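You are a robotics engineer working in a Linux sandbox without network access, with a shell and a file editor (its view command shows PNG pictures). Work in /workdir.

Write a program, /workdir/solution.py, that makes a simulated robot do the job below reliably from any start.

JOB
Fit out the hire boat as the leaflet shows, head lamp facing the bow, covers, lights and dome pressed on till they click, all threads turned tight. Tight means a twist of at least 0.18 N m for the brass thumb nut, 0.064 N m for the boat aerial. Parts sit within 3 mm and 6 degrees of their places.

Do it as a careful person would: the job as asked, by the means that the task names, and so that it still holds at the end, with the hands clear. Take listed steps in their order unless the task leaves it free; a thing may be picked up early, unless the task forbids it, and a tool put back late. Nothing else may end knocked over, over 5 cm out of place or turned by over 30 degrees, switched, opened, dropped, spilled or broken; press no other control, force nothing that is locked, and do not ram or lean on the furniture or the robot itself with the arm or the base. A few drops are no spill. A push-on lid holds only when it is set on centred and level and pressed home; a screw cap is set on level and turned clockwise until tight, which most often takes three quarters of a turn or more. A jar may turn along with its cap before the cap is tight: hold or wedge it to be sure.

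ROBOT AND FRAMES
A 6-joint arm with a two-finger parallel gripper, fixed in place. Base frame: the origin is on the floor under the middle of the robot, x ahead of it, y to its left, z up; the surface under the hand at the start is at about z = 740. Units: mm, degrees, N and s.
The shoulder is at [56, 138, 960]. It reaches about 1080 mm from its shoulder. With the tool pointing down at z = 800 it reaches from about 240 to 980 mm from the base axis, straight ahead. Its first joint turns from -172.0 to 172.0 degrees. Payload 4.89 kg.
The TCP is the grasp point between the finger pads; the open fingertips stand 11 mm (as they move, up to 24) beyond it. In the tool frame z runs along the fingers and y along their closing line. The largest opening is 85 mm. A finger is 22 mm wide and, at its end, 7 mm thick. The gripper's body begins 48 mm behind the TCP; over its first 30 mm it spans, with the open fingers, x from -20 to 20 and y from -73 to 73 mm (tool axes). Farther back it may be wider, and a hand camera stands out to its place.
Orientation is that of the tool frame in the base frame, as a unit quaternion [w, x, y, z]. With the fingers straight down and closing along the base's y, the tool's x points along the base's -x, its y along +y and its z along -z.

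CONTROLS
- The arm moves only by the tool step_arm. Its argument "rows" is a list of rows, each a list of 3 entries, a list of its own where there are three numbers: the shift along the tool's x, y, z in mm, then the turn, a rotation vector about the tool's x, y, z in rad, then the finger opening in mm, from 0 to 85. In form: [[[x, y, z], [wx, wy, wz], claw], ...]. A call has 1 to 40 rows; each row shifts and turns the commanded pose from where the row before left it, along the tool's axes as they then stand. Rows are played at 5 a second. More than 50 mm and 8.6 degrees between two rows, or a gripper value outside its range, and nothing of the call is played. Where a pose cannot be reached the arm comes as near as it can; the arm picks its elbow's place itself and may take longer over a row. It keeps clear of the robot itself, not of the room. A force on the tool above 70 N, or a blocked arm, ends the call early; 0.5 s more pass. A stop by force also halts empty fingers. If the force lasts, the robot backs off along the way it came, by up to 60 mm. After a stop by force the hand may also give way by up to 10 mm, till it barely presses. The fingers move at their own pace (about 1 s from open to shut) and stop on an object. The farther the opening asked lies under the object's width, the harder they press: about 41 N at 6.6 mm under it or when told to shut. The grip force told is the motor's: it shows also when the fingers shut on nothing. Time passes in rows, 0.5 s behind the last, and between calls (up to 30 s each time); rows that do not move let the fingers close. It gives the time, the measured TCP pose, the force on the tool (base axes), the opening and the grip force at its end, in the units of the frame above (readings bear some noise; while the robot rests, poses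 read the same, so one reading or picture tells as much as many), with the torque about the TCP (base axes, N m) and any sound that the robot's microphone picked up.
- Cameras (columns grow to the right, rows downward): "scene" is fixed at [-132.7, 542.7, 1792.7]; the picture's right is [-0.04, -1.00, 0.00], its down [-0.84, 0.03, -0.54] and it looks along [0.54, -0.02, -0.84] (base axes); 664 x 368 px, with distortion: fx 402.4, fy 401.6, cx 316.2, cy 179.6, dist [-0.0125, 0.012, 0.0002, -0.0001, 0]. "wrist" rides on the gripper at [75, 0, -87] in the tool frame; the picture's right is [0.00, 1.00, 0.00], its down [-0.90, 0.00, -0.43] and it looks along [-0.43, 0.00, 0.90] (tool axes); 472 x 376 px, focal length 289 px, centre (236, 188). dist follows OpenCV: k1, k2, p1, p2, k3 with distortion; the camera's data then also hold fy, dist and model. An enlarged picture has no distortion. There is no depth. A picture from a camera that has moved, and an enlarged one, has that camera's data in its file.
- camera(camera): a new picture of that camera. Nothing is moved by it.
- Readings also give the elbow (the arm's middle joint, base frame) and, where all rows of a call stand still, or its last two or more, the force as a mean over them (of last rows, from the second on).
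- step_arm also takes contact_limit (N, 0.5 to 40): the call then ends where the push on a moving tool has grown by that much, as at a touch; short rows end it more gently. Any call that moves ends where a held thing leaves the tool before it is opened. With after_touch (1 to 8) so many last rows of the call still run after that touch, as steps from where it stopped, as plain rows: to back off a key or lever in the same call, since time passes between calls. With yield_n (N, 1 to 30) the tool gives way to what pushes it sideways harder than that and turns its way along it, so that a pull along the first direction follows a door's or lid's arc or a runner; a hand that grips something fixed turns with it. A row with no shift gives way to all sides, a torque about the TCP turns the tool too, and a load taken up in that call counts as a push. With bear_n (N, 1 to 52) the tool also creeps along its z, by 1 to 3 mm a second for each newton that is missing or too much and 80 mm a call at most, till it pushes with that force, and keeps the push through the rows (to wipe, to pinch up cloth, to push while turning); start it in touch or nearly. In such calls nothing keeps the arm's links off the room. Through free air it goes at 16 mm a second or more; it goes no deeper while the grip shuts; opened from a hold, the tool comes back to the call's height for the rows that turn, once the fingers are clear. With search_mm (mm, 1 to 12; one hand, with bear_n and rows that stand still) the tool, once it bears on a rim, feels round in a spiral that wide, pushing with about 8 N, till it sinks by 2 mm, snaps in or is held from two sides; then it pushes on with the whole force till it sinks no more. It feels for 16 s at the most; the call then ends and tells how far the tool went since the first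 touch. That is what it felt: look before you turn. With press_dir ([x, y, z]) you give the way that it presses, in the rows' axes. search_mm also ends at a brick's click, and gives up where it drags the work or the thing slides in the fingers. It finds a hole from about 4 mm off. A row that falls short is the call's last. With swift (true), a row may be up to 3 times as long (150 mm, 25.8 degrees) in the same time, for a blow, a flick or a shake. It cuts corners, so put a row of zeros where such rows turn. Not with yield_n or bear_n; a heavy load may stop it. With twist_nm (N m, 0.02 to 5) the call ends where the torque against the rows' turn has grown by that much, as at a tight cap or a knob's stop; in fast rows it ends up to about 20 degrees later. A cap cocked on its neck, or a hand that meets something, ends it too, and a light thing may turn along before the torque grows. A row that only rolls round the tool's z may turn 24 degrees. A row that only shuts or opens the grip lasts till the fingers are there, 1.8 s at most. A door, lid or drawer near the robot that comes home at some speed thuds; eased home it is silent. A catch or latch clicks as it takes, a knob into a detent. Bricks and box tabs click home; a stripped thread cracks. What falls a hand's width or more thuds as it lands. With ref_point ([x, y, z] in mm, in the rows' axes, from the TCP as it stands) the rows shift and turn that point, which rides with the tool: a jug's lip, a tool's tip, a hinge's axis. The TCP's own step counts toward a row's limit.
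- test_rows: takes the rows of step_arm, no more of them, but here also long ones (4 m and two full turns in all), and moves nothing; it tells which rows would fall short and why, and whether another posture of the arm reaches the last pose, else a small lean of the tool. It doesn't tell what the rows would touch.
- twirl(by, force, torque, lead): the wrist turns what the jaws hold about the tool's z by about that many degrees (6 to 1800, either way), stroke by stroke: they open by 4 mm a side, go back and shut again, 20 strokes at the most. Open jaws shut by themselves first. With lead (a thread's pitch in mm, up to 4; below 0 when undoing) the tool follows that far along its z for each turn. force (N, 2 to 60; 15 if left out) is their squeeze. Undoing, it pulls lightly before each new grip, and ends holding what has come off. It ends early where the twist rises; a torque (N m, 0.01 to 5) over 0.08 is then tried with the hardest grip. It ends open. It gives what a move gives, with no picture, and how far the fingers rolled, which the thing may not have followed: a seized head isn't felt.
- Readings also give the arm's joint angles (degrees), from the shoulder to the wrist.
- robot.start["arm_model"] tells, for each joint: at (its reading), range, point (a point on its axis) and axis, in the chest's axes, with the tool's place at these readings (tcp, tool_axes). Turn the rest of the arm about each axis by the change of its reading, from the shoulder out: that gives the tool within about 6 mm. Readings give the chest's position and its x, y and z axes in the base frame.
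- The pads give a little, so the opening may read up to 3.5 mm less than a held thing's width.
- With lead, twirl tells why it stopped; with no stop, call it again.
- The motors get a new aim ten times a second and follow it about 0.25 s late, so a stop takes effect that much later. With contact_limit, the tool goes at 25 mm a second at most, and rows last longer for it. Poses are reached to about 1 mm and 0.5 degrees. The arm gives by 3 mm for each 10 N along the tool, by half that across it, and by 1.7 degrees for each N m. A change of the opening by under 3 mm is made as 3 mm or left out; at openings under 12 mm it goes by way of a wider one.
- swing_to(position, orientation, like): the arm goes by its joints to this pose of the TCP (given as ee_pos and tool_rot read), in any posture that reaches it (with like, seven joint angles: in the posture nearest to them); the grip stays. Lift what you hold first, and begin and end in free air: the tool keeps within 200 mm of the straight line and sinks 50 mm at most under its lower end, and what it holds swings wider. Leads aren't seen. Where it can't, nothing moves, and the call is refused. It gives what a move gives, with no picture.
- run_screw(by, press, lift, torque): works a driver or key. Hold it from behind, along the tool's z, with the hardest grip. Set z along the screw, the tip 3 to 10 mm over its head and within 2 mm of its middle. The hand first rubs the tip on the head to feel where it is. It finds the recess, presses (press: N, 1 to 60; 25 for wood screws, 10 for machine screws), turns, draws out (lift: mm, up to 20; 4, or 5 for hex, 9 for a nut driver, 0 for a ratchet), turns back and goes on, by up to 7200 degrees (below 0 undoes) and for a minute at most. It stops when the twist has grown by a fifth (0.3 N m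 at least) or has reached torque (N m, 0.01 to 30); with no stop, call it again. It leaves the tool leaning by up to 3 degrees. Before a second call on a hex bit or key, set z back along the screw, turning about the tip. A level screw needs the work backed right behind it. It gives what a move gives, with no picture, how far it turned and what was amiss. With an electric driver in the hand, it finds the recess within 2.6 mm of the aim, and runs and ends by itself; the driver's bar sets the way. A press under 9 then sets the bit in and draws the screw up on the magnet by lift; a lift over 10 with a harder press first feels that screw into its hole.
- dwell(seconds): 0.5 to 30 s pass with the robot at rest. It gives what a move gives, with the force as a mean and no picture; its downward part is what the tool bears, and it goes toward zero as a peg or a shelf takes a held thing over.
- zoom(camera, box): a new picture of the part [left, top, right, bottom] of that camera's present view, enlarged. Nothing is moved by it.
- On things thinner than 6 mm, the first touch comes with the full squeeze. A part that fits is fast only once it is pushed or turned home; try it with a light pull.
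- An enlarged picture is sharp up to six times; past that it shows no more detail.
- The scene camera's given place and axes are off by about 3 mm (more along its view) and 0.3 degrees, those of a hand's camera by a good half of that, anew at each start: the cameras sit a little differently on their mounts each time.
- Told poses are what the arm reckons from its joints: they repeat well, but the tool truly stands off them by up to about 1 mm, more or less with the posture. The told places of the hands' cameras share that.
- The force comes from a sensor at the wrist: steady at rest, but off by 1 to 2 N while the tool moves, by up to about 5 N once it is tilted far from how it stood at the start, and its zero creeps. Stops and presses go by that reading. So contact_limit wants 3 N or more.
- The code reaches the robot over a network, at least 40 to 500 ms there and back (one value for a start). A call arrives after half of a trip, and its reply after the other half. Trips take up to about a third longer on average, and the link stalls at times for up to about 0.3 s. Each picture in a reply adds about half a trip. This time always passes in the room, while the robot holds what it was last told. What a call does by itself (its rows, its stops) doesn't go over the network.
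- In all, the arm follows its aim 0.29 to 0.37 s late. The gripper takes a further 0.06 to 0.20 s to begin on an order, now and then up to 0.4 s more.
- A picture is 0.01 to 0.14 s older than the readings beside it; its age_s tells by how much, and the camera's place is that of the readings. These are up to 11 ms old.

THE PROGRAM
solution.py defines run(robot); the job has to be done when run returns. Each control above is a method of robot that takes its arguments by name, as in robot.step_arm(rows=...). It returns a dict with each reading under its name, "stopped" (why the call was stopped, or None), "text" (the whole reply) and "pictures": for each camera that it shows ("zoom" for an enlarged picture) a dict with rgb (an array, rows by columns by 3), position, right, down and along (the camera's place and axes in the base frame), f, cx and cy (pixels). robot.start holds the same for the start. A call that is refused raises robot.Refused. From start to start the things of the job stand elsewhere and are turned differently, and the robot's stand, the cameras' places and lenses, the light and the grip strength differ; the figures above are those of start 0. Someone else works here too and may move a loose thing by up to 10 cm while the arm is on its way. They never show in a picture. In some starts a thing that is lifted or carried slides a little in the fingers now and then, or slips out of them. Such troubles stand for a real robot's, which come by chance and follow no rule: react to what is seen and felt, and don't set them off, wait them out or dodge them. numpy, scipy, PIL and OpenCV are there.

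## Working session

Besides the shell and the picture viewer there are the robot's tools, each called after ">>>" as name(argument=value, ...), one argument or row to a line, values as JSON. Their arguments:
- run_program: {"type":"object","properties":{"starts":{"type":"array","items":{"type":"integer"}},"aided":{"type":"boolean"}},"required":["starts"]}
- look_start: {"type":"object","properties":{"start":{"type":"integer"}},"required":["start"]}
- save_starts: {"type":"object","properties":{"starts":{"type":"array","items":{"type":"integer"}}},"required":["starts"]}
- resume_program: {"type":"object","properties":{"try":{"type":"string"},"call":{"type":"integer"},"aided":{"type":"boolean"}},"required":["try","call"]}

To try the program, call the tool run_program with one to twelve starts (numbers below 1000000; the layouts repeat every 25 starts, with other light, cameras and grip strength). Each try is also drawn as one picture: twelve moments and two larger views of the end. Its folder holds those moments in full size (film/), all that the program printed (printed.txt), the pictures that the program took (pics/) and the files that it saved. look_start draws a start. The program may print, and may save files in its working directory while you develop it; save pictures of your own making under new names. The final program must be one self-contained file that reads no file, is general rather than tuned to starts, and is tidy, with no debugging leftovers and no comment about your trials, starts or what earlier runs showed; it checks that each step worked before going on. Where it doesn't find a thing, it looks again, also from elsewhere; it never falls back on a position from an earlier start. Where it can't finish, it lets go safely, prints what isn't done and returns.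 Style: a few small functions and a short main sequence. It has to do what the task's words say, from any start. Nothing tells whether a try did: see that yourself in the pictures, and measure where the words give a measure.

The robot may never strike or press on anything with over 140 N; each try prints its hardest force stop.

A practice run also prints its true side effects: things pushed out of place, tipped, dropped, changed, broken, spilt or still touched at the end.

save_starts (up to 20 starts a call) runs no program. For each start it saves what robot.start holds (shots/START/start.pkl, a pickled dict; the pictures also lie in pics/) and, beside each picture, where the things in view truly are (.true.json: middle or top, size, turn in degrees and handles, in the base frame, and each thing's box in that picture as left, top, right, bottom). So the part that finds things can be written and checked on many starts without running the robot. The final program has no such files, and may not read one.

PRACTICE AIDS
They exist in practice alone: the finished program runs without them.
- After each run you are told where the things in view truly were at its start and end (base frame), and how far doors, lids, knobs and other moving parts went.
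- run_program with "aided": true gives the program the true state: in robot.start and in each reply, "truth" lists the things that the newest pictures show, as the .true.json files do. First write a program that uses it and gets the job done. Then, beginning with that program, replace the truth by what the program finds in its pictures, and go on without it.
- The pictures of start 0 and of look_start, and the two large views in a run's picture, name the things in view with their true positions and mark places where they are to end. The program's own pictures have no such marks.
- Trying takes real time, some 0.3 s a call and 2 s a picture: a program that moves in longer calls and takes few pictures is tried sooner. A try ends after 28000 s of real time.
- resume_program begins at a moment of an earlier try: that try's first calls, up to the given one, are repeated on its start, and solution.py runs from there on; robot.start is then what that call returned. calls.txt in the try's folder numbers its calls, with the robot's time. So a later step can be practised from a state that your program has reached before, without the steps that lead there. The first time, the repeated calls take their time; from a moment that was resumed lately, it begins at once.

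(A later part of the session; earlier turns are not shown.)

```bash
cd /workdir && cat src/head.py src/a_geom.py src/b_models.py src/c_hand.py
```

```text
import collections
import contextlib
import copy
import functools
import itertools
import math
import operator
import re

import cv2
import numpy as np
from numpy.linalg import inv, norm
from scipy.spatial import ConvexHull
from scipy.spatial.transform import Rotation


# ---------------------------------------------------------------- geometry

FAR = 25.0
SCORE = operator.itemgetter(0)


def pose(rotation=np.eye(3), position=(0, 0, 0)):
    T = np.eye(4)
    T[:3, :3], T[:3, 3] = rotation, position
    return T


def shift(x, y, z):
    return pose(position=(x, y, z))


def turn(axis, degrees):
    i, j = {"x": (1, 2), "y": (2, 0), "z": (0, 1)}[axis]
    c, s = math.cos(math.radians(degrees)), math.sin(math.radians(degrees))
    T = np.eye(4)
    T[i, i], T[i, j], T[j, i], T[j, j] = c, -s, s, c
    return T


def nudge(d):
    """Pose from a shift in mm and a rotation vector in degrees."""
    return pose(cv2.Rodrigues(np.radians(np.array(d[3:], float)))[0], d[:3])


def between(A, B):
    """The nudge that leads from pose A to pose B, in A's axes."""
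    D = inv(A) @ B
    return np.r_[D[:3, 3], Rotation.from_matrix(D[:3, :3]).as_rotvec(degrees=True)]


def about(point, rotation):
    return shift(*point) @ rotation @ shift(*-np.asarray(point))


def moved(T, points):
    return np.asarray(points, float) @ T[:3, :3].T + T[:3, 3]


def heading(vector):
    return math.degrees(math.atan2(vector[1], vector[0]))


def wrap(degrees):
    return (degrees + 180) % 360 - 180


def rect(x, y, length, width, z):
    return np.array([(x + i * length / 2, y + j * width / 2, z) for i, j in ((1, 1), (-1, 1), (-1, -1), (1, -1))])


def ring(x, y, radius, z, sides=36):
    a = (np.arange(sides) + 0.5) * 2 * np.pi / sides
    return np.c_[x + radius * np.cos(a), y + radius * np.sin(a), np.full(sides, z)]


def box(x, y, length, width, z0, z1):
    return np.r_[rect(x, y, length, width, z0), rect(x, y, length, width, z1)]


def lathe(x, y, *profile, sides=36):
    return np.vstack([ring(x, y, radius, z, sides) for radius, z in profile])


def within(points, low, high):
    return points[((points > low) & (points < high)).all(1)]


class Solid:
    """The convex hull of some points."""

    def __init__(self, points):
        self.corners = np.asarray(points, float)
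        self.hull = ConvexHull(self.corners)
        self.planes = np.unique(self.hull.equations.round(5), axis=0)
        self.low, self.high = self.corners.min(0), self.corners.max(0)
        self.middle = (self.low + self.high) / 2
        self.radius = norm(self.corners - self.middle, axis=1).max()

    def heights(self, points):
        return points @ self.planes[:, :3].T + self.planes[:, 3]

    def edges(self):
        """Rows of both ends and the normals of the two faces that meet there."""
        normals = self.hull.equations[:, :3]
        return [(*self.corners[np.delete(self.hull.simplices[i], k)], normals[i], normals[j])
                for i, neighbours in enumerate(self.hull.neighbors) for k, j in enumerate(neighbours)
                if j > i and normals[i] @ normals[j] < 0.9999]


class Shape:
    """A union of convex solids with flat marks on it, and points along all its edges."""

    def __init__(self, solids, marks=(), spacing=1.5):
        self.solids = [Solid(points) for points in solids]
        self.corners = np.vstack(solids)
        self.low, self.high = self.corners.min(0), self.corners.max(0)
        self.middle = (self.low + self.high) / 2
        self.radius = norm(self.corners - self.middle, axis=1).max()
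        edges = [edge for solid in self.solids for edge in solid.edges()]
        for loop in marks:
            normal = np.cross(loop[1] - loop[0], loop[2] - loop[1])
            edges += [(a, b, normal / norm(normal), normal / norm(normal)) for a, b in zip(loop, np.roll(loop, -1, 0))]
        a, b, left, right = np.array(edges).transpose(1, 0, 2)
        length = norm(b - a, axis=1)
        count = np.maximum(1, np.round(length / spacing)).astype(int)
        edge = np.repeat(np.arange(len(a)), count)
        along = np.concatenate([(np.arange(n) + 0.5) / n for n in count])
        self.points = a[edge] + (b - a)[edge] * along[:, None]
        self.tangents, self.left, self.right = ((b - a) / length[:, None])[edge], left[edge], right[edge]
        bend = (self.left * self.right).sum(1)
        self.sharp = (bend < 0.6) | (bend > 0.99999)
        self.sparse = self.points[np.unique(np.round(self.points / 3), axis=0, return_index=True)[1]]

    def skin(self, count):
        """Points spread evenly over the outer surface, their normals, and the area that each stands for."""
        faces = np.vstack([solid.corners[solid.hull.simplices] for solid in self.solids])
        normals = np.vstack([solid.hull.equations[:, :3] for solid in self.solids])
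        area = norm(np.cross(faces[:, 1] - faces[:, 0], faces[:, 2] - faces[:, 0]), axis=1)
        face = np.searchsorted(np.cumsum(area), (np.arange(count) + 0.5) / count * area.sum())
        a, b = (np.arange(1, count + 1) * ratio % 1 for ratio in (0.754878, 0.56984))
        a, b = np.where(a + b > 1, (1 - a, 1 - b), (a, b))
        points = np.einsum("kn,nkj->nj", [1 - a - b, a, b], faces[face])
        outer = np.all([solid.heights(points + 0.2 * normals[face]).max(1) > 0 for solid in self.solids], 0)
        return points[outer], normals[face][outer], area.sum() / 2 / count

    def blocks(self, points, eye, margin=0.0):
        """Which of the points are hidden from the eye by this shape, grown by the margin."""
        hidden = np.zeros(len(points), bool)
        rays = points - eye
        rays = rays / norm(rays, axis=1)[:, None]
        for solid in self.solids:
            sight = solid.middle - eye
            near = np.flatnonzero(~hidden & (sight @ sight - (rays @ sight) ** 2 < (solid.radius + abs(margin)) ** 2))
            if len(near):
                heights = solid.heights(points[near]) - margin
                rate = solid.heights(eye) - margin - heights + 1e-9
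                cross = -heights / rate
                hidden[near] = np.where(rate < 0, cross, 0).max(1) < np.where(rate > 0, cross, 1).min(1)
        return hidden

    def distance(self, points):
        """How near the nearest of the points comes (FAR at the most, below 0 inside)."""
        points, nearest = within(points, self.low - FAR, self.high + FAR), FAR
        for solid in self.solids if len(points) else ():
            near = within(points, solid.low - FAR, solid.high + FAR)
            if len(near):
                nearest = min(nearest, solid.heights(near).max(1).min())
        return nearest

    def edges_seen(self, eye):
        """Points and tangents of the outline, creases and marks as seen from the eye."""
        rays = eye - self.points
        left, right = (rays * self.left).sum(1) > 0, (rays * self.right).sum(1) > 0
        chosen = np.flatnonzero((left != right) | (left & self.sharp))
        if len(self.solids) > 1:
            chosen = chosen[~self.blocks(self.points[chosen], eye, -0.2)]
        return self.points[chosen], self.tangents[chosen]


def bottom(shape, T):
    return moved(T, shape.corners)[:, 2].min()


def gap(a, A, b, B):
    """The clearance between shape a at pose A and shape b at pose B."""
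    if norm(moved(A, a.middle) - moved(B, b.middle)) > a.radius + b.radius + FAR:
        return FAR
    D = inv(B) @ A
    return min(b.distance(moved(D, a.sparse)), a.distance(moved(inv(D), b.sparse)))
# ---------------------------------------------------------------- the kit

BENCH, DECK = 740.6, 85.0
PORT = [(-225, 105), (125, 105), (159.5, 96.1), (190.2, 75.8), (212.3, 47.2), (225, 15.8)]
OUTLINE = np.array([(x, side * y, 0) for x, y in PORT for side in (1, -1)])


def peg(x, y, radius, z0, z1, chamfer):
    return lathe(x, y, (radius, z0), (radius, z1 - chamfer), (radius - chamfer, z1), sides=24)


def prism(outline, z0, z1):
    return np.r_[outline + (0, 0, z0), outline + (0, 0, z1)]


FITTINGS = [*(peg(x, 0, 3, -1, 90, 1.2) for x in (55, -115)),
            *(peg(-178, y, 19.1, -1, 8, 1.5) for y in (-68, 68)),
            *(peg(90, y, 4.6, -1, 11, 1.3) for y in (-72, 72)),
            np.r_[box(178, 0, 11.8, 11.8, -1, 10.2), rect(178, 0, 8.8, 8.8, 11.7)],
            peg(-207, 0, 3, -1, 14, 1.2)]
HULL_TOP = Shape([prism(OUTLINE, -0.3, 0), *FITTINGS],
                 [*(rect(-30, y, 128.4, 48.4, 0) for y in (-69, 69)),
                  *(rect(x, 0, 71.2, 37.2, 0) for x in (8, -68)),
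                  rect(-147, 0, 37.2, 27.2, 0), rect(83, 0, 27.2, 37.2, 0),
                  *(ring(90, y, 16, 0) for y in (-72, 72))], spacing=2.5)
PONTOON = np.r_[rect(-52, 68, 346, 36, -DECK), box(-45, 68, 360, 66, -66, -35),
                rect(162, 62, 2, 28, -63), rect(195, 55, 2, 10, -35)]
HULL = Shape([prism(OUTLINE, -20, 0), prism(OUTLINE * (1.018, 1.03, 1), -36, -12), PONTOON, PONTOON * (1, -1, 1),
              *(box(-228, y, 18, 40, -DECK, -40) for y in (-68, 68)), *FITTINGS], spacing=4)
LEAN = shift(0, 0, 5) @ turn("x", 60)
LEAFLET = Shape([np.r_[moved(LEAN, rect(0, 153, 426, 306, 0)), rect(0, 100, 426, 204, 0)]], spacing=4)
TOPPLED = [turn("y", 90), turn("x", 90), turn("x", 180), turn("y", -90), turn("x", -90)]

# Bounds of log(red / green), log(blue / green) and log(brightness).
COLOURS = {"wood": ((0.12, -0.44, 0), (0.3, -0.18, 9)), "olive": ((-0.2, -0.48, 0), (0.05, -0.17, 9)),
           "light": ((-0.09, -0.19, 4.55), (0.15, 0.14, 9)), "dark": ((-0.09, -0.18, 0), (0.16, 0.12, 5.1)),
           "metal": ((-0.09, -0.19, 0), (0.16, 0.14, 9)), "brass": ((0.06, -3, 0), (0.46, -0.47, 9)),
           "yellow": ((0.06, -4, 0), (0.48, -0.7, 9)), "orange": ((0.42, -3, 0), (1, -0.38, 9)),
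           "red": ((0.5, -0.38, 0), (3, 0.2, 9)), "purple": ((0.14, 0.08, 0), (0.9, 2, 9)),
           "blue": ((-2, 0.14, 0), (0.04, 2, 9)), "green": ((-3, -2, 0), (-0.22, 0, 9)),
           "gilt": ((0, -0.6, 0), (0.22, -0.18, 9)), "any": ((-9, -9, 0), (9, 9, 9))}


class Kind:
    """A sort of thing: its shape (z up and x forward when mounted), colours, symmetry and grips.

    inlays are further colours, each with the region that has it. period is the turn about z after
    which the thing looks the same, 0 for a round one. holds are the places to grip it,
    best first. bulk is the room that the thing takes, where that isn't its shape.
    """

    def __init__(self, name, shape, colour, inlays=(), period=180, holds=(), rest=np.eye(4), bulk=None):
        self.name, self.shape, self.colour, self.period = name, shape, colour, period
        self.holds, self.rest, self.bulk = holds, rest, bulk or shape
        self.skin, self.normals, self.patch = shape.skin(500)
        self.paint = np.full(len(self.skin), colour, object)
        for inlay, region in inlays:
            self.paint[Solid(region).heights(self.skin).max(1) < 0] = inlay

    def resting(self, rotation):
        """The pose in which it lies flat on z = 0, turned about so, with its middle over the origin."""
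        planes = Solid(moved(rotation, self.shape.corners - self.shape.middle)).planes
        *normal, depth = min(planes[planes[:, 2] < -0.5], key=lambda plane: plane[3] / plane[2])
        flat = pose(Rotation.align_vectors([(0, 0, -1)], [normal])[0].as_matrix()) @ rotation
        return shift(0, 0, -depth) @ flat @ shift(*-self.shape.middle)

    def steady(self, rotation):
        length, width, height = np.ptp(moved(rotation, self.shape.corners), axis=0)
        return height < 2.7 * min(length, width)

    def landings(self):
        """The poses in which it may come to rest after a fall."""
        rotations = TOPPLED[:3:2] if self.period == 0 else TOPPLED[:3] if self.period == 180 else TOPPLED
        return [self.resting(rotation) for rotation in [np.eye(4), *filter(self.steady, rotations)]]


def hold(x, y, z, width, bearing=0, slope=0):
    """A frame at that point whose y is the fingers' closing line, at that bearing and slope, and the width there."""
    return shift(x, y, z) @ turn("z", bearing) @ turn("x", slope), width


def end_holds(y, height):
    """Holds from foot to top near a side, for a part that lies on the other side."""
    return [hold(0, side * y, height / 2, height, slope=90) for side in (1, -1)]


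def block(length, width, height, chamfer):
    return np.r_[rect(0, 0, length - 2 * chamfer, width - 2 * chamfer, 0), box(0, 0, length, width, chamfer, height)]


def side_light(colour):
    band = lathe(0, 0, (11.65, 0), (11.65, 4.2), sides=24)
    body = lathe(0, 0, (11.5, 4.2), (11.45, 19.4), (10.4, 24.5), (7.35, 28), (4, 29), sides=24)
    return Kind(colour + " light", Shape([band, body], [ring(0, 0, 4.65, 0)[::-1]]), colour,
                [("dark", box(0, 0, 30, 30, 0.1, 4.3))], 0, [hold(0, 0, 16, 23)], turn("y", 90))


BOAT = Kind("hull", HULL_TOP, "olive", period=360, bulk=HULL)
CARD = Kind("leaflet", Shape([moved(LEAN, box(0, 153, 426, 306, -1, 0)), box(0, 105, 426, 198, 0, 1)],
                             [moved(LEAN, rect(0, 153, 412, 294, 0))], 4), "light", period=360)
PACK = Kind("power pack", Shape([block(69.7, 35.8, 46, 2)], [rect(0, 0, 50.4, 26.4, 46)]),
            "blue", [("light", box(0, 0, 50.4, 26.4, 45, 47))], 180,
            [*(hold(x, 0, 37, 36) for x in (0, -18, 18)), hold(0, 0, 37, 70, 90), hold(0, 0, 23, 70, 90),
             hold(0, 0, 23, 36), *end_holds(9, 46)])
CONTROLLER = Kind("speed controller", Shape([block(26, 36, 33.6, 2), box(0, 0, 23.7, 32, 33, 40.3)]), "purple", (), 180,
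                  [*(hold(0, 0, z, *across) for z in (32, 20) for across in ((36, 0), (26, 90))), *end_holds(5, 40.3)])
RECEIVER = Kind("radio receiver", Shape([block(35.7, 25.8, 40, 2)], [rect(0, 0, 26, 18.7, 40)]),
                "orange", [("dark", box(0, 0, 26, 18.7, 39, 41))], 180,
                [*(hold(0, 0, z, *across) for z in (33, 20) for across in ((26, 0), (36, 90))), *end_holds(4, 40)])
MOTOR = Kind("drive motor",
             Shape([lathe(0, 0, (13, 0), (14.05, 1), (14.05, 39.7)), lathe(0, 0, (14.05, 15.8), (14.05, 31.8)),
                    lathe(0, 0, (13.4, 39.7), (13.3, 44.5)), lathe(0, 0, (3.6, 44), (3.6, 47.7), sides=24)]),
             "metal", [("any", box(0, 0, 30, 30, -1, 1)), ("gilt", box(0, 0, 30, 30, 15.6, 32)),
                       ("dark", box(0, 0, 30, 30, 39.7, 45))], 0, [hold(0, 0, z, 28) for z in (42, 26)])
COVER = Kind("motor cover",
             Shape([lathe(0, 0, (22.9, 0), (22.9, 37.5)), lathe(0, 0, (22.4, 37.5), (19, 39), (10, 40))],
                   [ring(0, 0, 19.5, 0)[::-1]]),
             "metal", [("light", box(0, 0, 50, 50, 37.6, 41))], 0, [hold(0, 0, z, 46) for z in (26, 16)])
COWL = Kind("cowl",
            Shape([np.r_[box(5, 0, 300, 54, 0, 9), rect(-5.5, 0, 279, 54, 32)], peg(-126, 0, 4.6, 31, 42, 1.3)],
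                  [ring(x, 0, 4.1, 32) for x in (85, -85)], 2),
            "dark", (), 360, [hold(x, 0, 19, 54) for x in (-10, -25, 10)])
HANDLE = Kind("handle",
              Shape([box(0, 0, 196, 23.8, 32, 42), *(lathe(x, 0, (10.7, 0), (10.7, 33), sides=24) for x in (-85, 85))],
                    [rect(0, 0, 100, 23.8, 42), *(ring(x, 0, 4.4, 42) for x in (-85, 85))]),
              "dark", [("metal", box(x, 0, 50, 30, -1, 43)) for x in (-75, 75)], 180,
              [*(hold(x, 0, 37, 24) for x in (-10, -25, 15)), *(hold(x, 0, 10.5, 21.4, 90) for x in (-85, 85)),
               hold(0, 0, 37, 10, slope=90)])
NUT = Kind("thumb nut", Shape([lathe(0, 0, (14.4, 4.6), (14.4, 17)), lathe(0, 0, (8, 0), (8, 5))],
                              [ring(0, 0, 3.25, 17), ring(0, 0, 3.6, 0)[::-1]]),
           "brass", (), 0, [hold(0, 0, z, 29.3) for z in (16, 9)])
AERIAL = Kind("aerial", Shape([lathe(0, 0, (12.1, 0), (11.9, 16), (9.2, 20.7), sides=24),
                               lathe(0, 0, (9.2, 20), (8.9, 69), (3.6, 82), sides=24),
                               lathe(0, 0, (3.6, 80), (3.2, 147), sides=12),
                               lathe(0, 0, (3.2, 146), (4.4, 150), (4.4, 153), (2.4, 155), sides=12)]),
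              "dark", [("any", box(0, 0, 30, 30, -1, 20.5))], 0, [hold(0, 0, 112, 8), hold(0, 0, 45, 18)])
HOPPER = Kind("hopper",
              Shape([np.r_[rect(0, 0, 122, 44, 0), rect(0, 0, 129.4, 49.4, 55)]], [rect(0, 0, 124.4, 44.4, 55)]),
              "yellow", (), 180, [*(hold(0, 23 * n, 47, 2.9, 0, -2.8 * n) for n in (-1, 1)), hold(0, 0, 47, 49.4),
                                  *(hold(63 * n, 0, 47, 2.9, 90, 3.7 * n) for n in (-1, 1)), *end_holds(20, 55),
                                  *(hold(x, 0, z, 44 + z / 10) for x in (-52, 52) for z in (45, 10))],
              bulk=Shape([*(np.r_[rect(0, 20.8 * n, 122, 2.5, 0), rect(0, 23.5 * n, 129.4, 2.5, 55)] for n in (-1, 1)),
                          *(np.r_[rect(59.8 * n, 0, 2.5, 44, 0), rect(63.5 * n, 0, 2.5, 49.4, 55)] for n in (-1, 1)),
                          box(0, 0, 122, 44, 0, 2.5)]))
LENSES = [moved(shift(0, y, 17.5) @ turn("y", 90), lathe(0, 0, (8.9, 14), (8.9, 15.7), sides=24)) for y in (-10, 10)]
LAMP = Kind("head lamp", Shape([box(0, 0, 29.5, 41.7, 0, 29.8), *LENSES], [rect(0, 0, 12.9, 12.9, 0)[::-1]]), "light",
            [("any", box(15, 0, 3, 38, 8, 27)), *(("brass", box(15.7, y, 1, 12, 11.5, 23.5)) for y in (-10, 10)),
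             ("metal", box(0, 0, 13, 13, -1, 1))], 360,
            [hold(0, 0, 21, 42), hold(0, 0, 13, 42), hold(0, 0, 17, 31, 90), *end_holds(8, 30)])
GREEN, RED = side_light("green"), side_light("red")
DOME = Kind("dome", Shape([lathe(0, 0, (18.05, 0), (18.05, 15), (16, 19), (11, 21.6), (4, 22.3))],
                          [ring(0, 0, 4.7, 0)[::-1]]),
            "light", (), 0, [hold(0, 0, z, 36) for z in (15, 8)])

# The leaflet's steps: the part, its seat on the hull, how far above the seat it first engages,
# how far above it it may come to bear before it is fixed, and how it is fixed.
Step = collections.namedtuple("Step", "kind seat entry slack click twist", defaults=(3, False, 0))
STEPS = [Step(PACK, (8, 0, -22), 22), Step(PACK, (-68, 0, -22), 22),
         Step(CONTROLLER, (83, 0, -16), 16), Step(RECEIVER, (-147, 0, -16), 16),
         Step(MOTOR, (-178, 68, -16), 24), Step(MOTOR, (-178, -68, -16), 24),
         Step(COVER, (-178, 68, 0), 32, 4.5, click=True), Step(COVER, (-178, -68, 0), 32, 4.5, click=True),
         Step(COWL, (-30, 0, 0), 90, 4), Step(HANDLE, (-30, 0, 32.5), 58, 5.5),
         Step(NUT, (55, 0, 74.5), 16, 9.5, twist=0.18), Step(NUT, (-115, 0, 74.5), 16, 9.5, twist=0.18),
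         Step(AERIAL, (-207, 0, 0), 14, 8.5, twist=0.064),
         Step(HOPPER, (-30, 69, -25), 25), Step(HOPPER, (-30, -69, -25), 25),
         Step(LAMP, (178, 0, 0), 12, 4.5, click=True),
         Step(GREEN, (90, -72, 0), 11, 9, click=True), Step(RED, (90, 72, 0), 11, 9, click=True),
         Step(DOME, (-156, 0, 32.5), 10, 9, click=True)]
# ---------------------------------------------------------------- the robot's body

DOWN = turn("y", 180)
SHOULDER = np.array([60, 0, 960])
CAMERA = shift(75.1, 0, -87.9) @ turn("y", -25.47) @ turn("z", 90)
JOINT_RANGE = np.array([(-107, 150), (-90, 108), (10, 145), (-62, 268), (-165, 165), (-173, 173)])
FOREARM = Shape([lathe(0, 7, (84, -76), (84, 76), (68, 392), sides=10),
                 moved(shift(0, 0, 392) @ turn("x", -90), lathe(0, 0, (68, -80), (68, 195), sides=10))], spacing=10)
WRIST = Shape([moved(turn("y", 90), lathe(0, 0, (60, -72), (60, 150), sides=10))], spacing=10)


def fingertip(opening):
    """How far the fingertips stand beyond the TCP."""
    return math.sqrt(57.5 ** 2 - (opening / 2 - 5.5) ** 2) - 33


@functools.lru_cache(None)
def jaws(opening):
    """The fingers, their links and the palm in the tool frame, at an opening in whole mm."""
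    tip, half = fingertip(opening), opening / 2
    elbow = 64 + 0.13 * opening
    finger = np.r_[rect(0, half + 3.7, 22, 7.4, tip), box(0, half + 7.5, 22, 15, tip - 38, tip - 11)]
    links = np.r_[rect(0, half + 9, 24, 18, tip - 38), box(0, half + 16, 40, 32, tip - 60, tip - 47),
                  box(0, elbow / 2 + 5, 40, elbow - 10, -100, -70)]
    return Shape([finger, finger * (1, -1, 1), links, links * (1, -1, 1), box(0, 0, 40, 84, -105, -48)], spacing=5)


@functools.lru_cache(None)
def hand(opening):
    """The whole gripper with its camera."""
    return Shape([*(solid.corners for solid in jaws(opening).solids),
                  lathe(0, 0, (40, -300), (40, -100), (28, -75), sides=10), box(-42, 0, 26, 32, -125, -78),
                  np.r_[moved(CAMERA, box(0, 0, 30, 28, -28, -6)), box(38, 0, 2, 20, -122, -108)]], spacing=5)


def stretch(place):
    """How far out the place lies from the axis that the arm turns about."""
    return norm(place[:2] - SHOULDER[:2])


def arm_frames(q):
    """Poses of forearm, wrist and tool at the joint angles."""
    forearm = shift(*SHOULDER) @ turn("z", q[0]) @ turn("y", q[1]) @ shift(0, 0, 425) @ turn("y", q[2])
    wrist = forearm @ shift(0, 134, 392) @ turn("y", -q[3])
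    return forearm, wrist, wrist @ shift(100, 0, 0) @ turn("x", 90 - q[4]) @ DOWN @ shift(0, 0, 242) @ turn("z", q[5])


def joints_for(tool, slack=0):
    """Elbow-up joint angles for a tool pose, or None where it is out of reach."""
    centre = tool[:3, 3] - 242 * tool[:3, 2] - SHOULDER
    if norm(centre[:2]) < 200:
        return None
    base = heading(centre) - math.degrees(math.asin(134 / norm(centre[:2])))
    (x, _, z), axis = moved(turn("z", -base), [centre, tool[:3, 2]])
    pitch = math.atan2(-axis[0], -axis[2])
    x, z = x - 100 * math.cos(pitch), z + 100 * math.sin(pitch)
    cosine = (x * x + z * z - 425 ** 2 - 392 ** 2) / (2 * 425 * 392)
    if abs(cosine) > 1:
        return None
    elbow = math.acos(cosine)
    shoulder = math.atan2(x, z) - math.atan2(392 * math.sin(elbow), 425 + 392 * cosine)
    q = np.r_[base, np.degrees([shoulder, elbow, shoulder + elbow - pitch, math.acos(np.clip(axis[1], -1, 1))]), 0]
    q[5] = heading(arm_frames(q)[2][:3, :3].T @ tool[:3, 0])
    return q if np.all((q > JOINT_RANGE[:, 0] - slack) & (q < JOINT_RANGE[:, 1] + slack)) else None
```

```bash
cd /workdir && cat src/d_see.py src/e_arm.py
```

```text
# ---------------------------------------------------------------- pictures

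PLAY = 2.0
HALO = np.array([step for step in itertools.product((-0.5, 0, 0.5), repeat=3) if any(step)])


class View:
    """One picture and the camera's pose; the hand's camera has the jaws in front of it, at that opening.

    Given a pose of the tool, it stands for a picture that is yet to be taken from there.
    """

    def __init__(self, picture, correction=np.eye(4), opening=None, tool=None):
        axes = np.array([picture[k] for k in ("right", "down", "along")]).T
        self.told = pose(Rotation.from_matrix(axes).as_matrix(), picture["position"]) if tool is None else tool @ CAMERA
        self.tool, self.camera = self.told @ inv(CAMERA), self.told @ correction
        self.eye = self.camera[:3, 3]
        self.focal, self.centre = picture["f"], np.array([picture["cx"], picture["cy"]]) - 0.5
        self.rgb = np.asarray(picture["rgb"], np.float32)
        self.size = np.array(self.rgb.shape[1::-1])
        self.smooth = cv2.GaussianBlur(np.sqrt(self.rgb + 10) * 20, (0, 0), 0.9)
        self.screens = [] if opening is None else [(jaws(round(opening)), self.tool)]
        self.margin, self.colours = 0.7, {}

    def tints(self):
        """Each pixel's values as COLOURS bounds them, with the cast taken out by the bench's wood."""
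        red, green, blue = np.log(cv2.GaussianBlur(self.rgb, (0, 0), 0.6) + 8).transpose(2, 0, 1)
        tints = np.dstack([red - green, blue - green, np.maximum(np.maximum(red, green), blue)])
        wood = within(tints[::4, ::4].reshape(-1, 3), (0.09, -0.48, 4.3), (0.35, -0.16, 9))
        if len(wood) > 500:
            tints[..., :2] -= np.median(wood[:, :2], 0) - np.float32((0.2, -0.3))
        return tints

    def colour(self, name):
        """For each pixel, how well it has that colour (0 to 1)."""
        if name not in self.colours:
            low, high = np.float32(COLOURS[name])
            margin = np.minimum(self.tints - low, high - self.tints) / np.float32((0.06, 0.08, 0.4))
            self.colours[name] = np.clip(margin.min(2) + 0.5, 0, 1)
        return self.colours[name]

    def lines(self):
        """For eight directions, how clear an edge runs that way at each pixel (0 to 1)."""
        dx, dy = (cv2.Sobel(self.smooth, cv2.CV_32F, *order, scale=0.25) for order in ((1, 0), (0, 1)))
        xx, yy, xy = (dx * dx).sum(2), (dy * dy).sum(2), (dx * dy).sum(2)
        return [np.clip(((yy - xx) * math.cos(a) - 2 * xy * math.sin(a)) / (xx + yy + 200), 0, 1) ** 2
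                for a in np.arange(8) * math.pi / 4]

    def index(self, pixels):
        """Row and column of the picture's nearest pixel, for each of them."""
        return tuple(np.clip(pixels[..., k] + 0.5, 0, self.size[k] - 1).astype(int) for k in (1, 0))

    def project(self, points):
        local = (np.asarray(points, float) - self.eye) @ self.camera[:3, :3]
        return local[..., :2] / np.maximum(local[..., 2:], 1) * self.focal + self.centre

    def on_plane(self, pixels, z):
        pixels = np.asarray(pixels, float)
        local = np.concatenate([(pixels - self.centre) / self.focal, np.ones_like(pixels[..., :1])], -1)
        rays = local @ self.camera[:3, :3].T
        return self.eye + rays * (z - self.eye[2]) / np.minimum(rays[..., 2:], -1e-3)

    def shows(self, points, others):
        """Which of the points lie in the picture with nothing known in front of them."""
        pixels = self.project(points)
        seen = ((pixels > 3) & (pixels < self.size - 4)).all(1)
        for shape, T in [*self.screens, *others]:
            if seen.any():
                back = inv(T)
                seen[seen] = ~shape.blocks(moved(back, points[seen]), moved(back, self.eye), self.margin)
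        return seen

    def edges(self, shape, T, others, most=500):
        """The shape's visible edge points, their pixels, the normals there and the mm per pixel."""
        points, tangents = shape.edges_seen(moved(inv(T), self.eye))
        seen = np.flatnonzero(self.shows(moved(T, points), others))
        seen = seen[::len(seen) // most + 1]
        points, tangents = points[seen], tangents[seen]
        pixels = self.project(moved(T, points))
        along = self.project(moved(T, points + 0.1 * tangents)) - pixels
        normals = along[:, ::-1] * (-1, 1) / (norm(along, axis=1)[:, None] + 1e-9)
        return points, pixels, normals, (moved(T, points) - self.eye) @ self.camera[:3, 2] / self.focal

    def steps(self, pixels, normals, reach):
        """Offsets along the normals, and how clear a step in colour lies at each (0 to 1)."""
        offsets = np.arange(-math.ceil(reach) - 1.5, math.ceil(reach) + 1.6, 0.5)
        grid = (pixels[:, None] + normals[:, None] * offsets[:, None]).astype(np.float32)
        profile = cv2.remap(self.smooth, grid[..., 0], grid[..., 1], cv2.INTER_CUBIC, borderMode=cv2.BORDER_REPLICATE)
        slope = ((profile[:, 4:] - profile[:, :-4]) ** 2).sum(2)
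        peaks = slope[:, 1:-1] * ((slope[:, 1:-1] >= slope[:, 2:]) & (slope[:, 1:-1] > slope[:, :-2]))
        return offsets[3:-3], peaks / (peaks + 120)


def fit(shape, views, place, spread, reaches, others=()):
    """The parameters x with which place(x, view) lays the shape's edges on the pictures' edges.

    spread gives each parameter's uncertainty beforehand, reaches the search widths in mm.
    """
    x, prior = np.zeros(len(spread)), np.diag(1 / np.square(spread))
    for reach in reaches:
        found = []
        for view in views:
            points, pixels, normals, scale = view.edges(shape, place(x, view), others)
            if len(points) >= 8:
                slopes = [((view.project(moved(place(x + d, view), points)) - pixels) * normals).sum(1) / 0.01
                          for d in np.eye(len(x)) * 0.01]
                span = np.clip(reach / np.median(scale), 2.5, 45)
                found.append((np.array(slopes).T, span, *view.steps(pixels, normals, span)))
        step = np.zeros(len(x))
        for share in (0.55, 0.4, 0.3, 0.22) if found else ():
            stiffness, pull = prior.copy(), -prior @ x
            for slopes, span, offsets, strength in found:
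                width = max(span * share, 0.7)
                votes = strength * np.exp(-0.5 * ((offsets - (slopes @ step)[:, None]) / width) ** 2)
                weight = min(1, 80 / len(votes)) / width ** 2 / (votes.sum(1) + 0.3)
                stiffness += slopes.T @ (slopes * (weight * votes.sum(1))[:, None])
                pull += slopes.T @ (weight * (votes @ offsets))
            step = np.linalg.solve(stiffness, pull)
        x += step
    return x


def borne(shape, T, view, others=(), most=500, play=0):
    """For each of the shape's visible edge points, how well the picture bears it out (0 to 1).

    The picture may be shifted by up to play mm for it, since the arm's own errors differ from view to view.
    """
    _, pixels, normals, scale = view.edges(shape, T, others, most)
    if len(pixels) < 8:
        return np.zeros(1)
    width, play = max(1.2, 0.6 / np.median(scale)), play / np.median(scale)
    offsets, strength = view.steps(pixels, normals, width + play + 0.5)
    strength = cv2.dilate(strength, np.ones((1, 2 * int(2 * width) + 1)))
    shifts = np.vstack([(0, 0), *(ring(0, 0, play * k / 3, 0, 6 * k)[:, :2] for k in (1, 2, 3))])
    scores = strength[np.arange(len(pixels)), np.round(2 * (shifts @ normals.T - offsets[0])).astype(int)]
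    return scores[scores.sum(1).argmax()]


def support(shape, T, view, others=(), play=0):
    return borne(shape, T, view, others, 500, play).mean()


def spill(kind, T, view):
    """How much of the thing's main colour lies in a band just outside its outline (0 to 1)."""
    covered = np.zeros(view.size[::-1], np.uint8)
    for solid in kind.bulk.solids:
        cv2.fillConvexPoly(covered, cv2.convexHull(view.project(moved(T, solid.corners)).round().astype(np.int32)), 1)
    width = max(2, round(max(1.5, kind.shape.radius / 40) * view.focal / norm(moved(T, kind.shape.middle) - view.eye)))
    near, far = (cv2.dilate(covered, np.ones((2 * n + 1,) * 2)) for n in (width // 2, 2 * width))
    return cv2.mean(view.colour(kind.colour), far - near)[0]


def tinted(kind, T, view, others):
    """For each skin point, how squarely it faces the camera, whether it shows, and how well its colour agrees."""
    points = moved(T, kind.skin)
    rays, pixels = view.eye - points, view.index(view.project(points))
    facing = np.maximum((rays * (kind.normals @ T[:3, :3].T)).sum(1) / norm(rays, axis=1), 0)
    agreement = sum(view.colour(name)[pixels] * (kind.paint == name) for name in set(kind.paint))
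    return facing, view.shows(points, others), agreement


def likeness(kind, T, views, others=()):
    """How well the pictures show such a thing at that pose (0 to 1), and the best share of it in view."""
    total = weights = best = 0
    for view in views:
        facing, shown, agreement = tinted(kind, T, view, others)
        share = facing ** 2 @ shown / (facing @ facing)
        if share > 0.15:
            colours = np.average(agreement, weights=facing ** 2 * shown)
            total += share ** 2 * support(kind.shape, T, view, others, PLAY) * colours * (1 - spill(kind, T, view))
            weights, best = weights + share ** 2, max(best, share)
    return total / max(weights, 0.3), best


def evidence(kind, T, views, others):
    """How much more of the edges and colours speaks for that pose than against it."""
    total = 0
    for view in views:
        facing, shown, agreement = tinted(kind, T, view, others)
        total += (borne(kind.shape, T, view, others, 5000, PLAY) - 0.4).sum()
        total += (facing * shown * (kind.paint != "any")) @ (agreement - 0.5) * kind.patch / 10
    return total


def uncovered(view, z, others):
    """The pixels in which nothing known hides the plane at height z."""
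    pixels = np.stack(np.meshgrid(*(np.arange(1.5, n, 4) for n in view.size)), -1)
    seen = view.shows(view.on_plane(pixels.reshape(-1, 2), z), others).reshape(pixels.shape[:2])
    return cv2.resize(seen.astype(np.float32), view.size, interpolation=cv2.INTER_NEAREST)


def hint(kind, T, spots, view, free, lines):
    """For the thing at pose T moved to each of the spots, how well edges, colours and surround agree."""
    def sample(points):
        pixels = view.project(spots[:, None] + points)
        return pixels, view.index(pixels), free[view.index(pixels)] * ((pixels > 0) & (pixels < view.size)).all(2)

    def mean(values, seen):
        return (values * seen).mean(1) / (0.7 * seen.mean(1) + 0.3)
    rim, tangents = kind.shape.edges_seen(moved(inv(T), (0, 0, 5000)))
    pixels, index, seen = sample(moved(T, rim[::len(rim) // 40 + 1]))
    way = tangents[::len(rim) // 40 + 1] @ T[:3, :3].T @ view.camera[:3, :3]
    way = way[:, :2] - (pixels - view.centre) / view.focal * way[:, 2:]
    edges = mean(lines[(np.round(np.arctan2(way[..., 1], way[..., 0]) * 8 / np.pi).astype(int) % 8, *index)], seen)
    upper = np.flatnonzero((kind.paint != "any") & ((kind.normals @ T[2, :3] > 0.3) | (kind.paint == kind.colour)))
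    upper = upper[::len(upper) // 30 + 1]
    _, index, seen = sample(moved(T, kind.skin[upper]))
    colours = mean(sum(view.colour(name)[index] * (kind.paint[upper] == name) for name in set(kind.paint)), seen)
    halo = moved(T, kind.shape.middle + (kind.shape.high - kind.shape.low + 20) * HALO)
    _, index, seen = sample(halo[abs(halo[:, 2] - moved(T, kind.shape.middle)[2]) < 1])
    return edges * colours * np.minimum(3 - 3 * mean(view.colour(kind.colour)[index], seen), 1)


def guesses(kind, rest, view, area, size, free, count):
    """Poses in the area (a frame on the plane it rests on) that colours and edges hint at, best first."""
    width, length = sorted(np.ptp(moved(rest, kind.shape.corners)[:, :2], axis=0))
    step = max(2.5, length / 40)
    spots = moved(area, np.stack(np.meshgrid(*(np.arange(-n / 2, n / 2, step) for n in size), [0]), -1).reshape(-1, 3))
    pixel = (view.on_plane(view.centre, area[2, 3]) - view.eye) @ view.camera[:3, 2] / view.focal
    nearby = cv2.blur(view.colour(kind.colour) * free, (max(3, round(width / pixel)),) * 2)
    pixels = view.project(spots + moved(rest, kind.skin[kind.paint == kind.colour].mean(0)))
    spots = spots[((pixels > 0) & (pixels < view.size)).all(1) & (nearby[view.index(pixels)] > 0.14)]
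    if not len(spots):
        return []
    lines = np.array([cv2.dilate(line, np.ones((max(2, round(step / pixel)),) * 2)) for line in view.lines])
    yaws = np.arange(0, max(kind.period if rest[2, 2] > 0.9 else 360, 1), math.degrees(2.4 * step / length))
    scores = np.array([hint(kind, turn("z", yaw) @ rest, spots, view, free, lines) for yaw in yaws])
    best, found = scores.max(0), []
    while len(found) < count and best.max() > 0.06:
        k = best.argmax()
        found.append(shift(*spots[k]) @ turn("z", yaws[scores[:, k].argmax()]) @ rest)
        best[norm(spots - spots[k], axis=1) < max(15, 0.5 * width)] = 0
    return found


def settle(kind, T, views, others=(), reaches=(8, 5, 3)):
    """The pose, slid and turned on the plane that the thing rests on, that fits the pictures best."""
    centre = moved(T, kind.shape.middle)
    round_ = kind.period == 0 and abs(T[2, 2]) > 0.9

    def place(x, _=None):
        return shift(x[0], x[1], 0) @ about(centre, turn("z", 0 if round_ else x[2])) @ T
    return place(fit(kind.shape, views, place, (20, 20, 30), reaches, others))


def match(kind, T, views, others, bias=0):
    """The likeness and pose of the thing settled near T, or turned round where that is better by the bias."""
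    centre, reach = moved(T, kind.shape.middle), max(5, kind.shape.radius / 10)
    ways = range(0, 360, 90 if kind.shape.radius < 25 else 180) if kind.period == 360 or abs(T[2, 2]) < 0.9 else [0]
    poses = [settle(kind, about(centre, turn("z", way)) @ T, views, others, reach * np.array((1.3, 1, 0.7, 0.4)))
             for way in ways]
    scores = [likeness(kind, T, views, others)[0] - bias * bool(way) for T, way in zip(poses, ways)]
    return max(scores), poses[np.argmax(scores)]


def propped(kind, flats, views, others):
    """The best of the poses in which the thing lies flat, or a leaning one where that fits clearly better."""
    def fitted(start):
        def place(x, _=None):
            return start @ about(kind.shape.middle, nudge(x))
        spread = (6, 6, 6, 15, 15, 15 if kind.period else 0.01)
        return place(fit(kind.shape, views, place, spread, (8, 6, 4, 3, 2), others))

    def best(poses):
        return max(((evidence(kind, T, views, others), T) for T in poses), key=SCORE)
    least, flat = best(flats)
    if likeness(kind, flat, views, others)[0] > 0.6:
        return flat
    tilts = [about(kind.shape.middle, turn(axis, angle))
             for axis in ("xyz" if kind.period else "xy") for angle in (-20, 20)]
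    score, leaning = best(fitted(T @ tilt) for T in flats for tilt in (np.eye(4), *tilts))
    return leaning if score > least + 0.25 * abs(least) else flat


def lie_of(kind, views, area, others):
    """The pose in which a fallen thing lies near the middle of the area, told from close pictures of it."""
    def best(poses):
        reaches = max(5, kind.shape.radius / 10) * np.array((1.2, 0.7, 0.4))
        settled = (settle(kind, T, views, others, reaches) for T in poses)
        return max(settled, key=lambda T: evidence(kind, T, views, others), default=None)
    found = []
    for view in views:
        free = uncovered(view, area[2, 3] + 2, others)
        for rest in kind.landings():
            found += [T for T in guesses(kind, rest, view, area, (kind.shape.radius + 60,) * 2, free, 1)
                      if not any(abs(between(T, other)).max() < 6 for other in found)]
    if not found:
        return None
    first = best(found)
    middle = shift(*moved(first, kind.shape.middle)[:2], area[2, 3])
    bearing = heading(first[:2, np.argmax(norm(first[:2, :3], axis=0))])
    ways = [(rest, (0,) if kind.period == 0 and abs(rest[2, 2]) > 0.9 else (0, 90, 180, 270))
            for rest in kind.landings()]
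    turned = [best([middle @ turn("z", bearing + yaw) @ rest for yaw in yaws]) for rest, yaws in ways]
    return propped(kind, [first, *turned], views, others)
# ---------------------------------------------------------------- moving

class Trouble(Exception):
    """A step did not work out; it may be tried again."""


class Arm:
    """The robot's calls, with its latest readings."""

    def __init__(self, robot):
        self.robot, self.opening, self.correction, self.clicked = robot, 85, np.eye(4), False
        self.held = self.hold = self.in_hand = None
        self.note(robot.start)
        self.lens = robot.camera(camera="wrist")["pictures"]["wrist"]

    def note(self, reply):
        """Take in a reply's readings; returns why the call was stopped, or None."""
        self.tool = pose(Rotation.from_quat(reply["tool_rot"], scalar_first=True).as_matrix(), reply["ee_pos"])
        self.joints, self.width, self.moving = np.delete(reply["joint angles"], 2), reply["gripper_width"], True
        self.clicked |= bool(re.search("heard:.*(snap|click)", reply.get("text", "")))
        if self.held and ("left the tool" in (reply.get("stopped") or "") or self.width < 0.45 * self.hold.width):
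            self.held.last_seen, self.held = np.r_[self.tool[:2, 3], BENCH + 10], None
            raise Trouble("it slipped out of the fingers")
        return reply.get("stopped")

    def load(self):
        return [(self.held.shape, self.in_hand)] if self.held else []

    def follow(self, poses, pace=48, **options):
        """Go through the poses, by pace mm a row at the most; returns why the arm was stopped, or None."""
        rows, last = [], self.tool
        for target in poses:
            d = between(last, target)
            count = max(1, math.ceil(max(norm(d[:3]) / pace, norm(d[3:]) / 8.4)))
            for k in range(count):
                step = between(nudge(d * k / count), nudge(d * (k + 1) / count))
                rows.append([step[:3].tolist(), np.radians(step[3:]).tolist(), float(self.opening)])
            last = target
        stops = (self.note(self.robot.step_arm(rows=rows[k:k + 40], **options)) for k in range(0, len(rows), 40))
        return next(filter(None, stops), None)

    def grip(self, opening):
        self.opening = float(np.clip(opening, 0, 85))
        self.follow([self.tool] * 2)

    def bear(self, force, **options):
        """Push straight down with that force."""
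        self.follow([self.tool] * 5, bear_n=force, press_dir=(-self.tool[2, :3]).tolist(), **options)

    def rest(self):
        if self.moving:
            self.note(self.robot.dwell(seconds=0.5))
        self.moving = False

    def look(self, at=None, size=0):
        """A wrist picture, enlarged around a ball of that radius at that point if one is given."""
        self.rest()
        if at is not None:
            lens = self.lens
            full = np.array(np.shape(lens["rgb"])[1::-1])
            local = moved(inv(self.tool @ CAMERA @ self.correction), at)
            half = full / 2 * np.clip(size * lens["f"] / max(local[2], 1) / (full.min() / 2), 1 / 6, 1)
            if half[0] < 0.4 * full[0]:
                centre = np.clip(local[:2] / local[2] * lens["f"] + (lens["cx"], lens["cy"]), half, full - half)
                part = np.r_[centre - half, centre + half].round().astype(int).tolist()
                return View(self.robot.zoom(camera="wrist", box=part)["pictures"]["zoom"], self.correction, self.width)
        return View(self.robot.camera(camera="wrist")["pictures"]["wrist"], self.correction, self.width)


def clearance(world, q, opening, load=(), ignore=()):
    """How far arm, hand and load stay from the bench and all known things at the joint angles."""
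    forearm, wrist, tool = arm_frames(q)
    bodies = [(hand(round(opening)), tool), (WRIST, wrist), (FOREARM, forearm)]
    nearest = min((bottom(*body) - BENCH) * weight for body, weight in zip(bodies, (2, 1, 1)))
    bodies += [(shape, tool @ T) for shape, T in load]
    return min([nearest, FAR] + [gap(*body, *thing) for body in bodies for thing in world.bodies(ignore)])


def joint_path(stops):
    """Joint angles from stop to stop, each a row's length or less from the one before."""
    path = []
    for a, b in zip(stops, stops[1:]):
        tools = [arm_frames(a + (b - a) * s)[2] for s in np.linspace(0, 1, 9)]
        steps = [between(A, B) for A, B in zip(tools, tools[1:])]
        count = math.ceil(8 * max(max(norm(d[:3]) / 45, norm(d[3:]) / 8) for d in steps) - 0.01)
        path += [a + (b - a) * (k + 1) / count for k in range(count)]
    return path


def ascent(q, bodies, height):
    """Joint angles from q straight up till the bodies on the tool are above the height, drawn in as reach needs."""
    tool, stops = arm_frames(q)[2], [q]
    rise = height - min(bottom(shape, tool @ T) for shape, T in bodies)
    inward = SHOULDER[:2] - tool[:2, 3]
    for z in np.linspace(0, rise, math.ceil(max(rise, 0) / 43) + 1)[1:]:
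        options = (joints_for(shift(*inward * share, z) @ tool, 3) for share in np.arange(0, 0.5, 0.02))
        stops += itertools.islice((option for option in options if option is not None), 1)
    return stops


def route(arm, world, goal):
    """Joint angles of a free way to the goal that passes over the things on the bench, or None."""
    def room(q):
        return min(clearance(world, q, opening, load) for opening in openings)

    def free(q, needed):
        """Whether there is the room needed; close to the ends, as much as there is at them will do."""
        place = arm_frames(q)[2][:2, 3]
        return room(q) > min(needed, *(slack - 2 + max(0, norm(place - end) - 30) / 5 for slack, end in ends))
    start, load, openings = arm.joints, arm.load(), {round(arm.width), round(arm.width if arm.held else arm.opening)}
    bodies = [*((hand(opening), np.eye(4)) for opening in openings), *load]
    ends = [(room(q), arm_frames(q)[2][:2, 3]) for q in (start, goal)]
    near = norm(arm_frames(goal)[2][:3, 3] - arm.tool[:3, 3]) < 70
    for needed, height in itertools.product((16, 5), (0,) * bool(near) + (185, 260, 340)):
        path = joint_path(ascent(start, bodies, BENCH + height) + ascent(goal, bodies, BENCH + height)[::-1])
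        if all(free(q, needed) for a, b in zip([start] + path, path) for q in ((a + b) / 2, b)):
            return path
    return None


def travel(arm, world, tool):
    goal = joints_for(tool, 2)
    path = None if goal is None else route(arm, world, goal)
    if path is None:
        raise Trouble("no free way")
    stopped = arm.follow([arm_frames(q)[2] for q in path], pace=25 if arm.held else 48)
    if stopped or abs(between(arm.tool, tool)).max() > 5:
        raise Trouble("stopped on the way")


def go_look(arm, world, target, distance, lean=0, side=None):
    """Bring the camera to see the target from about that distance, lean from the vertical and bearing."""
    costs, tools = [], []
    for tilt, bearing, scale in itertools.product(range(0, 61, 12), range(0, 360, 15), (1, 0.8)):
        camera = shift(*target) @ turn("z", bearing) @ turn("x", 180 + tilt) @ shift(0, 0, -distance * scale)
        tool, off = camera @ turn("x", -8) @ inv(CAMERA), 0 if side is None else abs(wrap(bearing - side))
        q = joints_for(tool)
        if q is not None and off < 50 and tool[2, 3] > target[2] + 90:
            costs.append(abs(tilt - lean) + off / 3 + 0.06 * abs(q - arm.joints).max() + 60 * (1 - scale))
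            tools.append(tool)
    eyes = np.reshape([(tool @ CAMERA)[:3, 3] for tool in tools], (-1, 3))
    hidden = np.any([shape.blocks(moved(inv(T), eyes), moved(inv(T), target)) for shape, T in world.bodies()], 0)
    for k in np.argsort(costs + 100 * hidden):
        q = joints_for(tools[k])
        if clearance(world, q, arm.width, arm.load()) > 20 and route(arm, world, q):
            return travel(arm, world, tools[k])
    raise Trouble("no place to look from")
```

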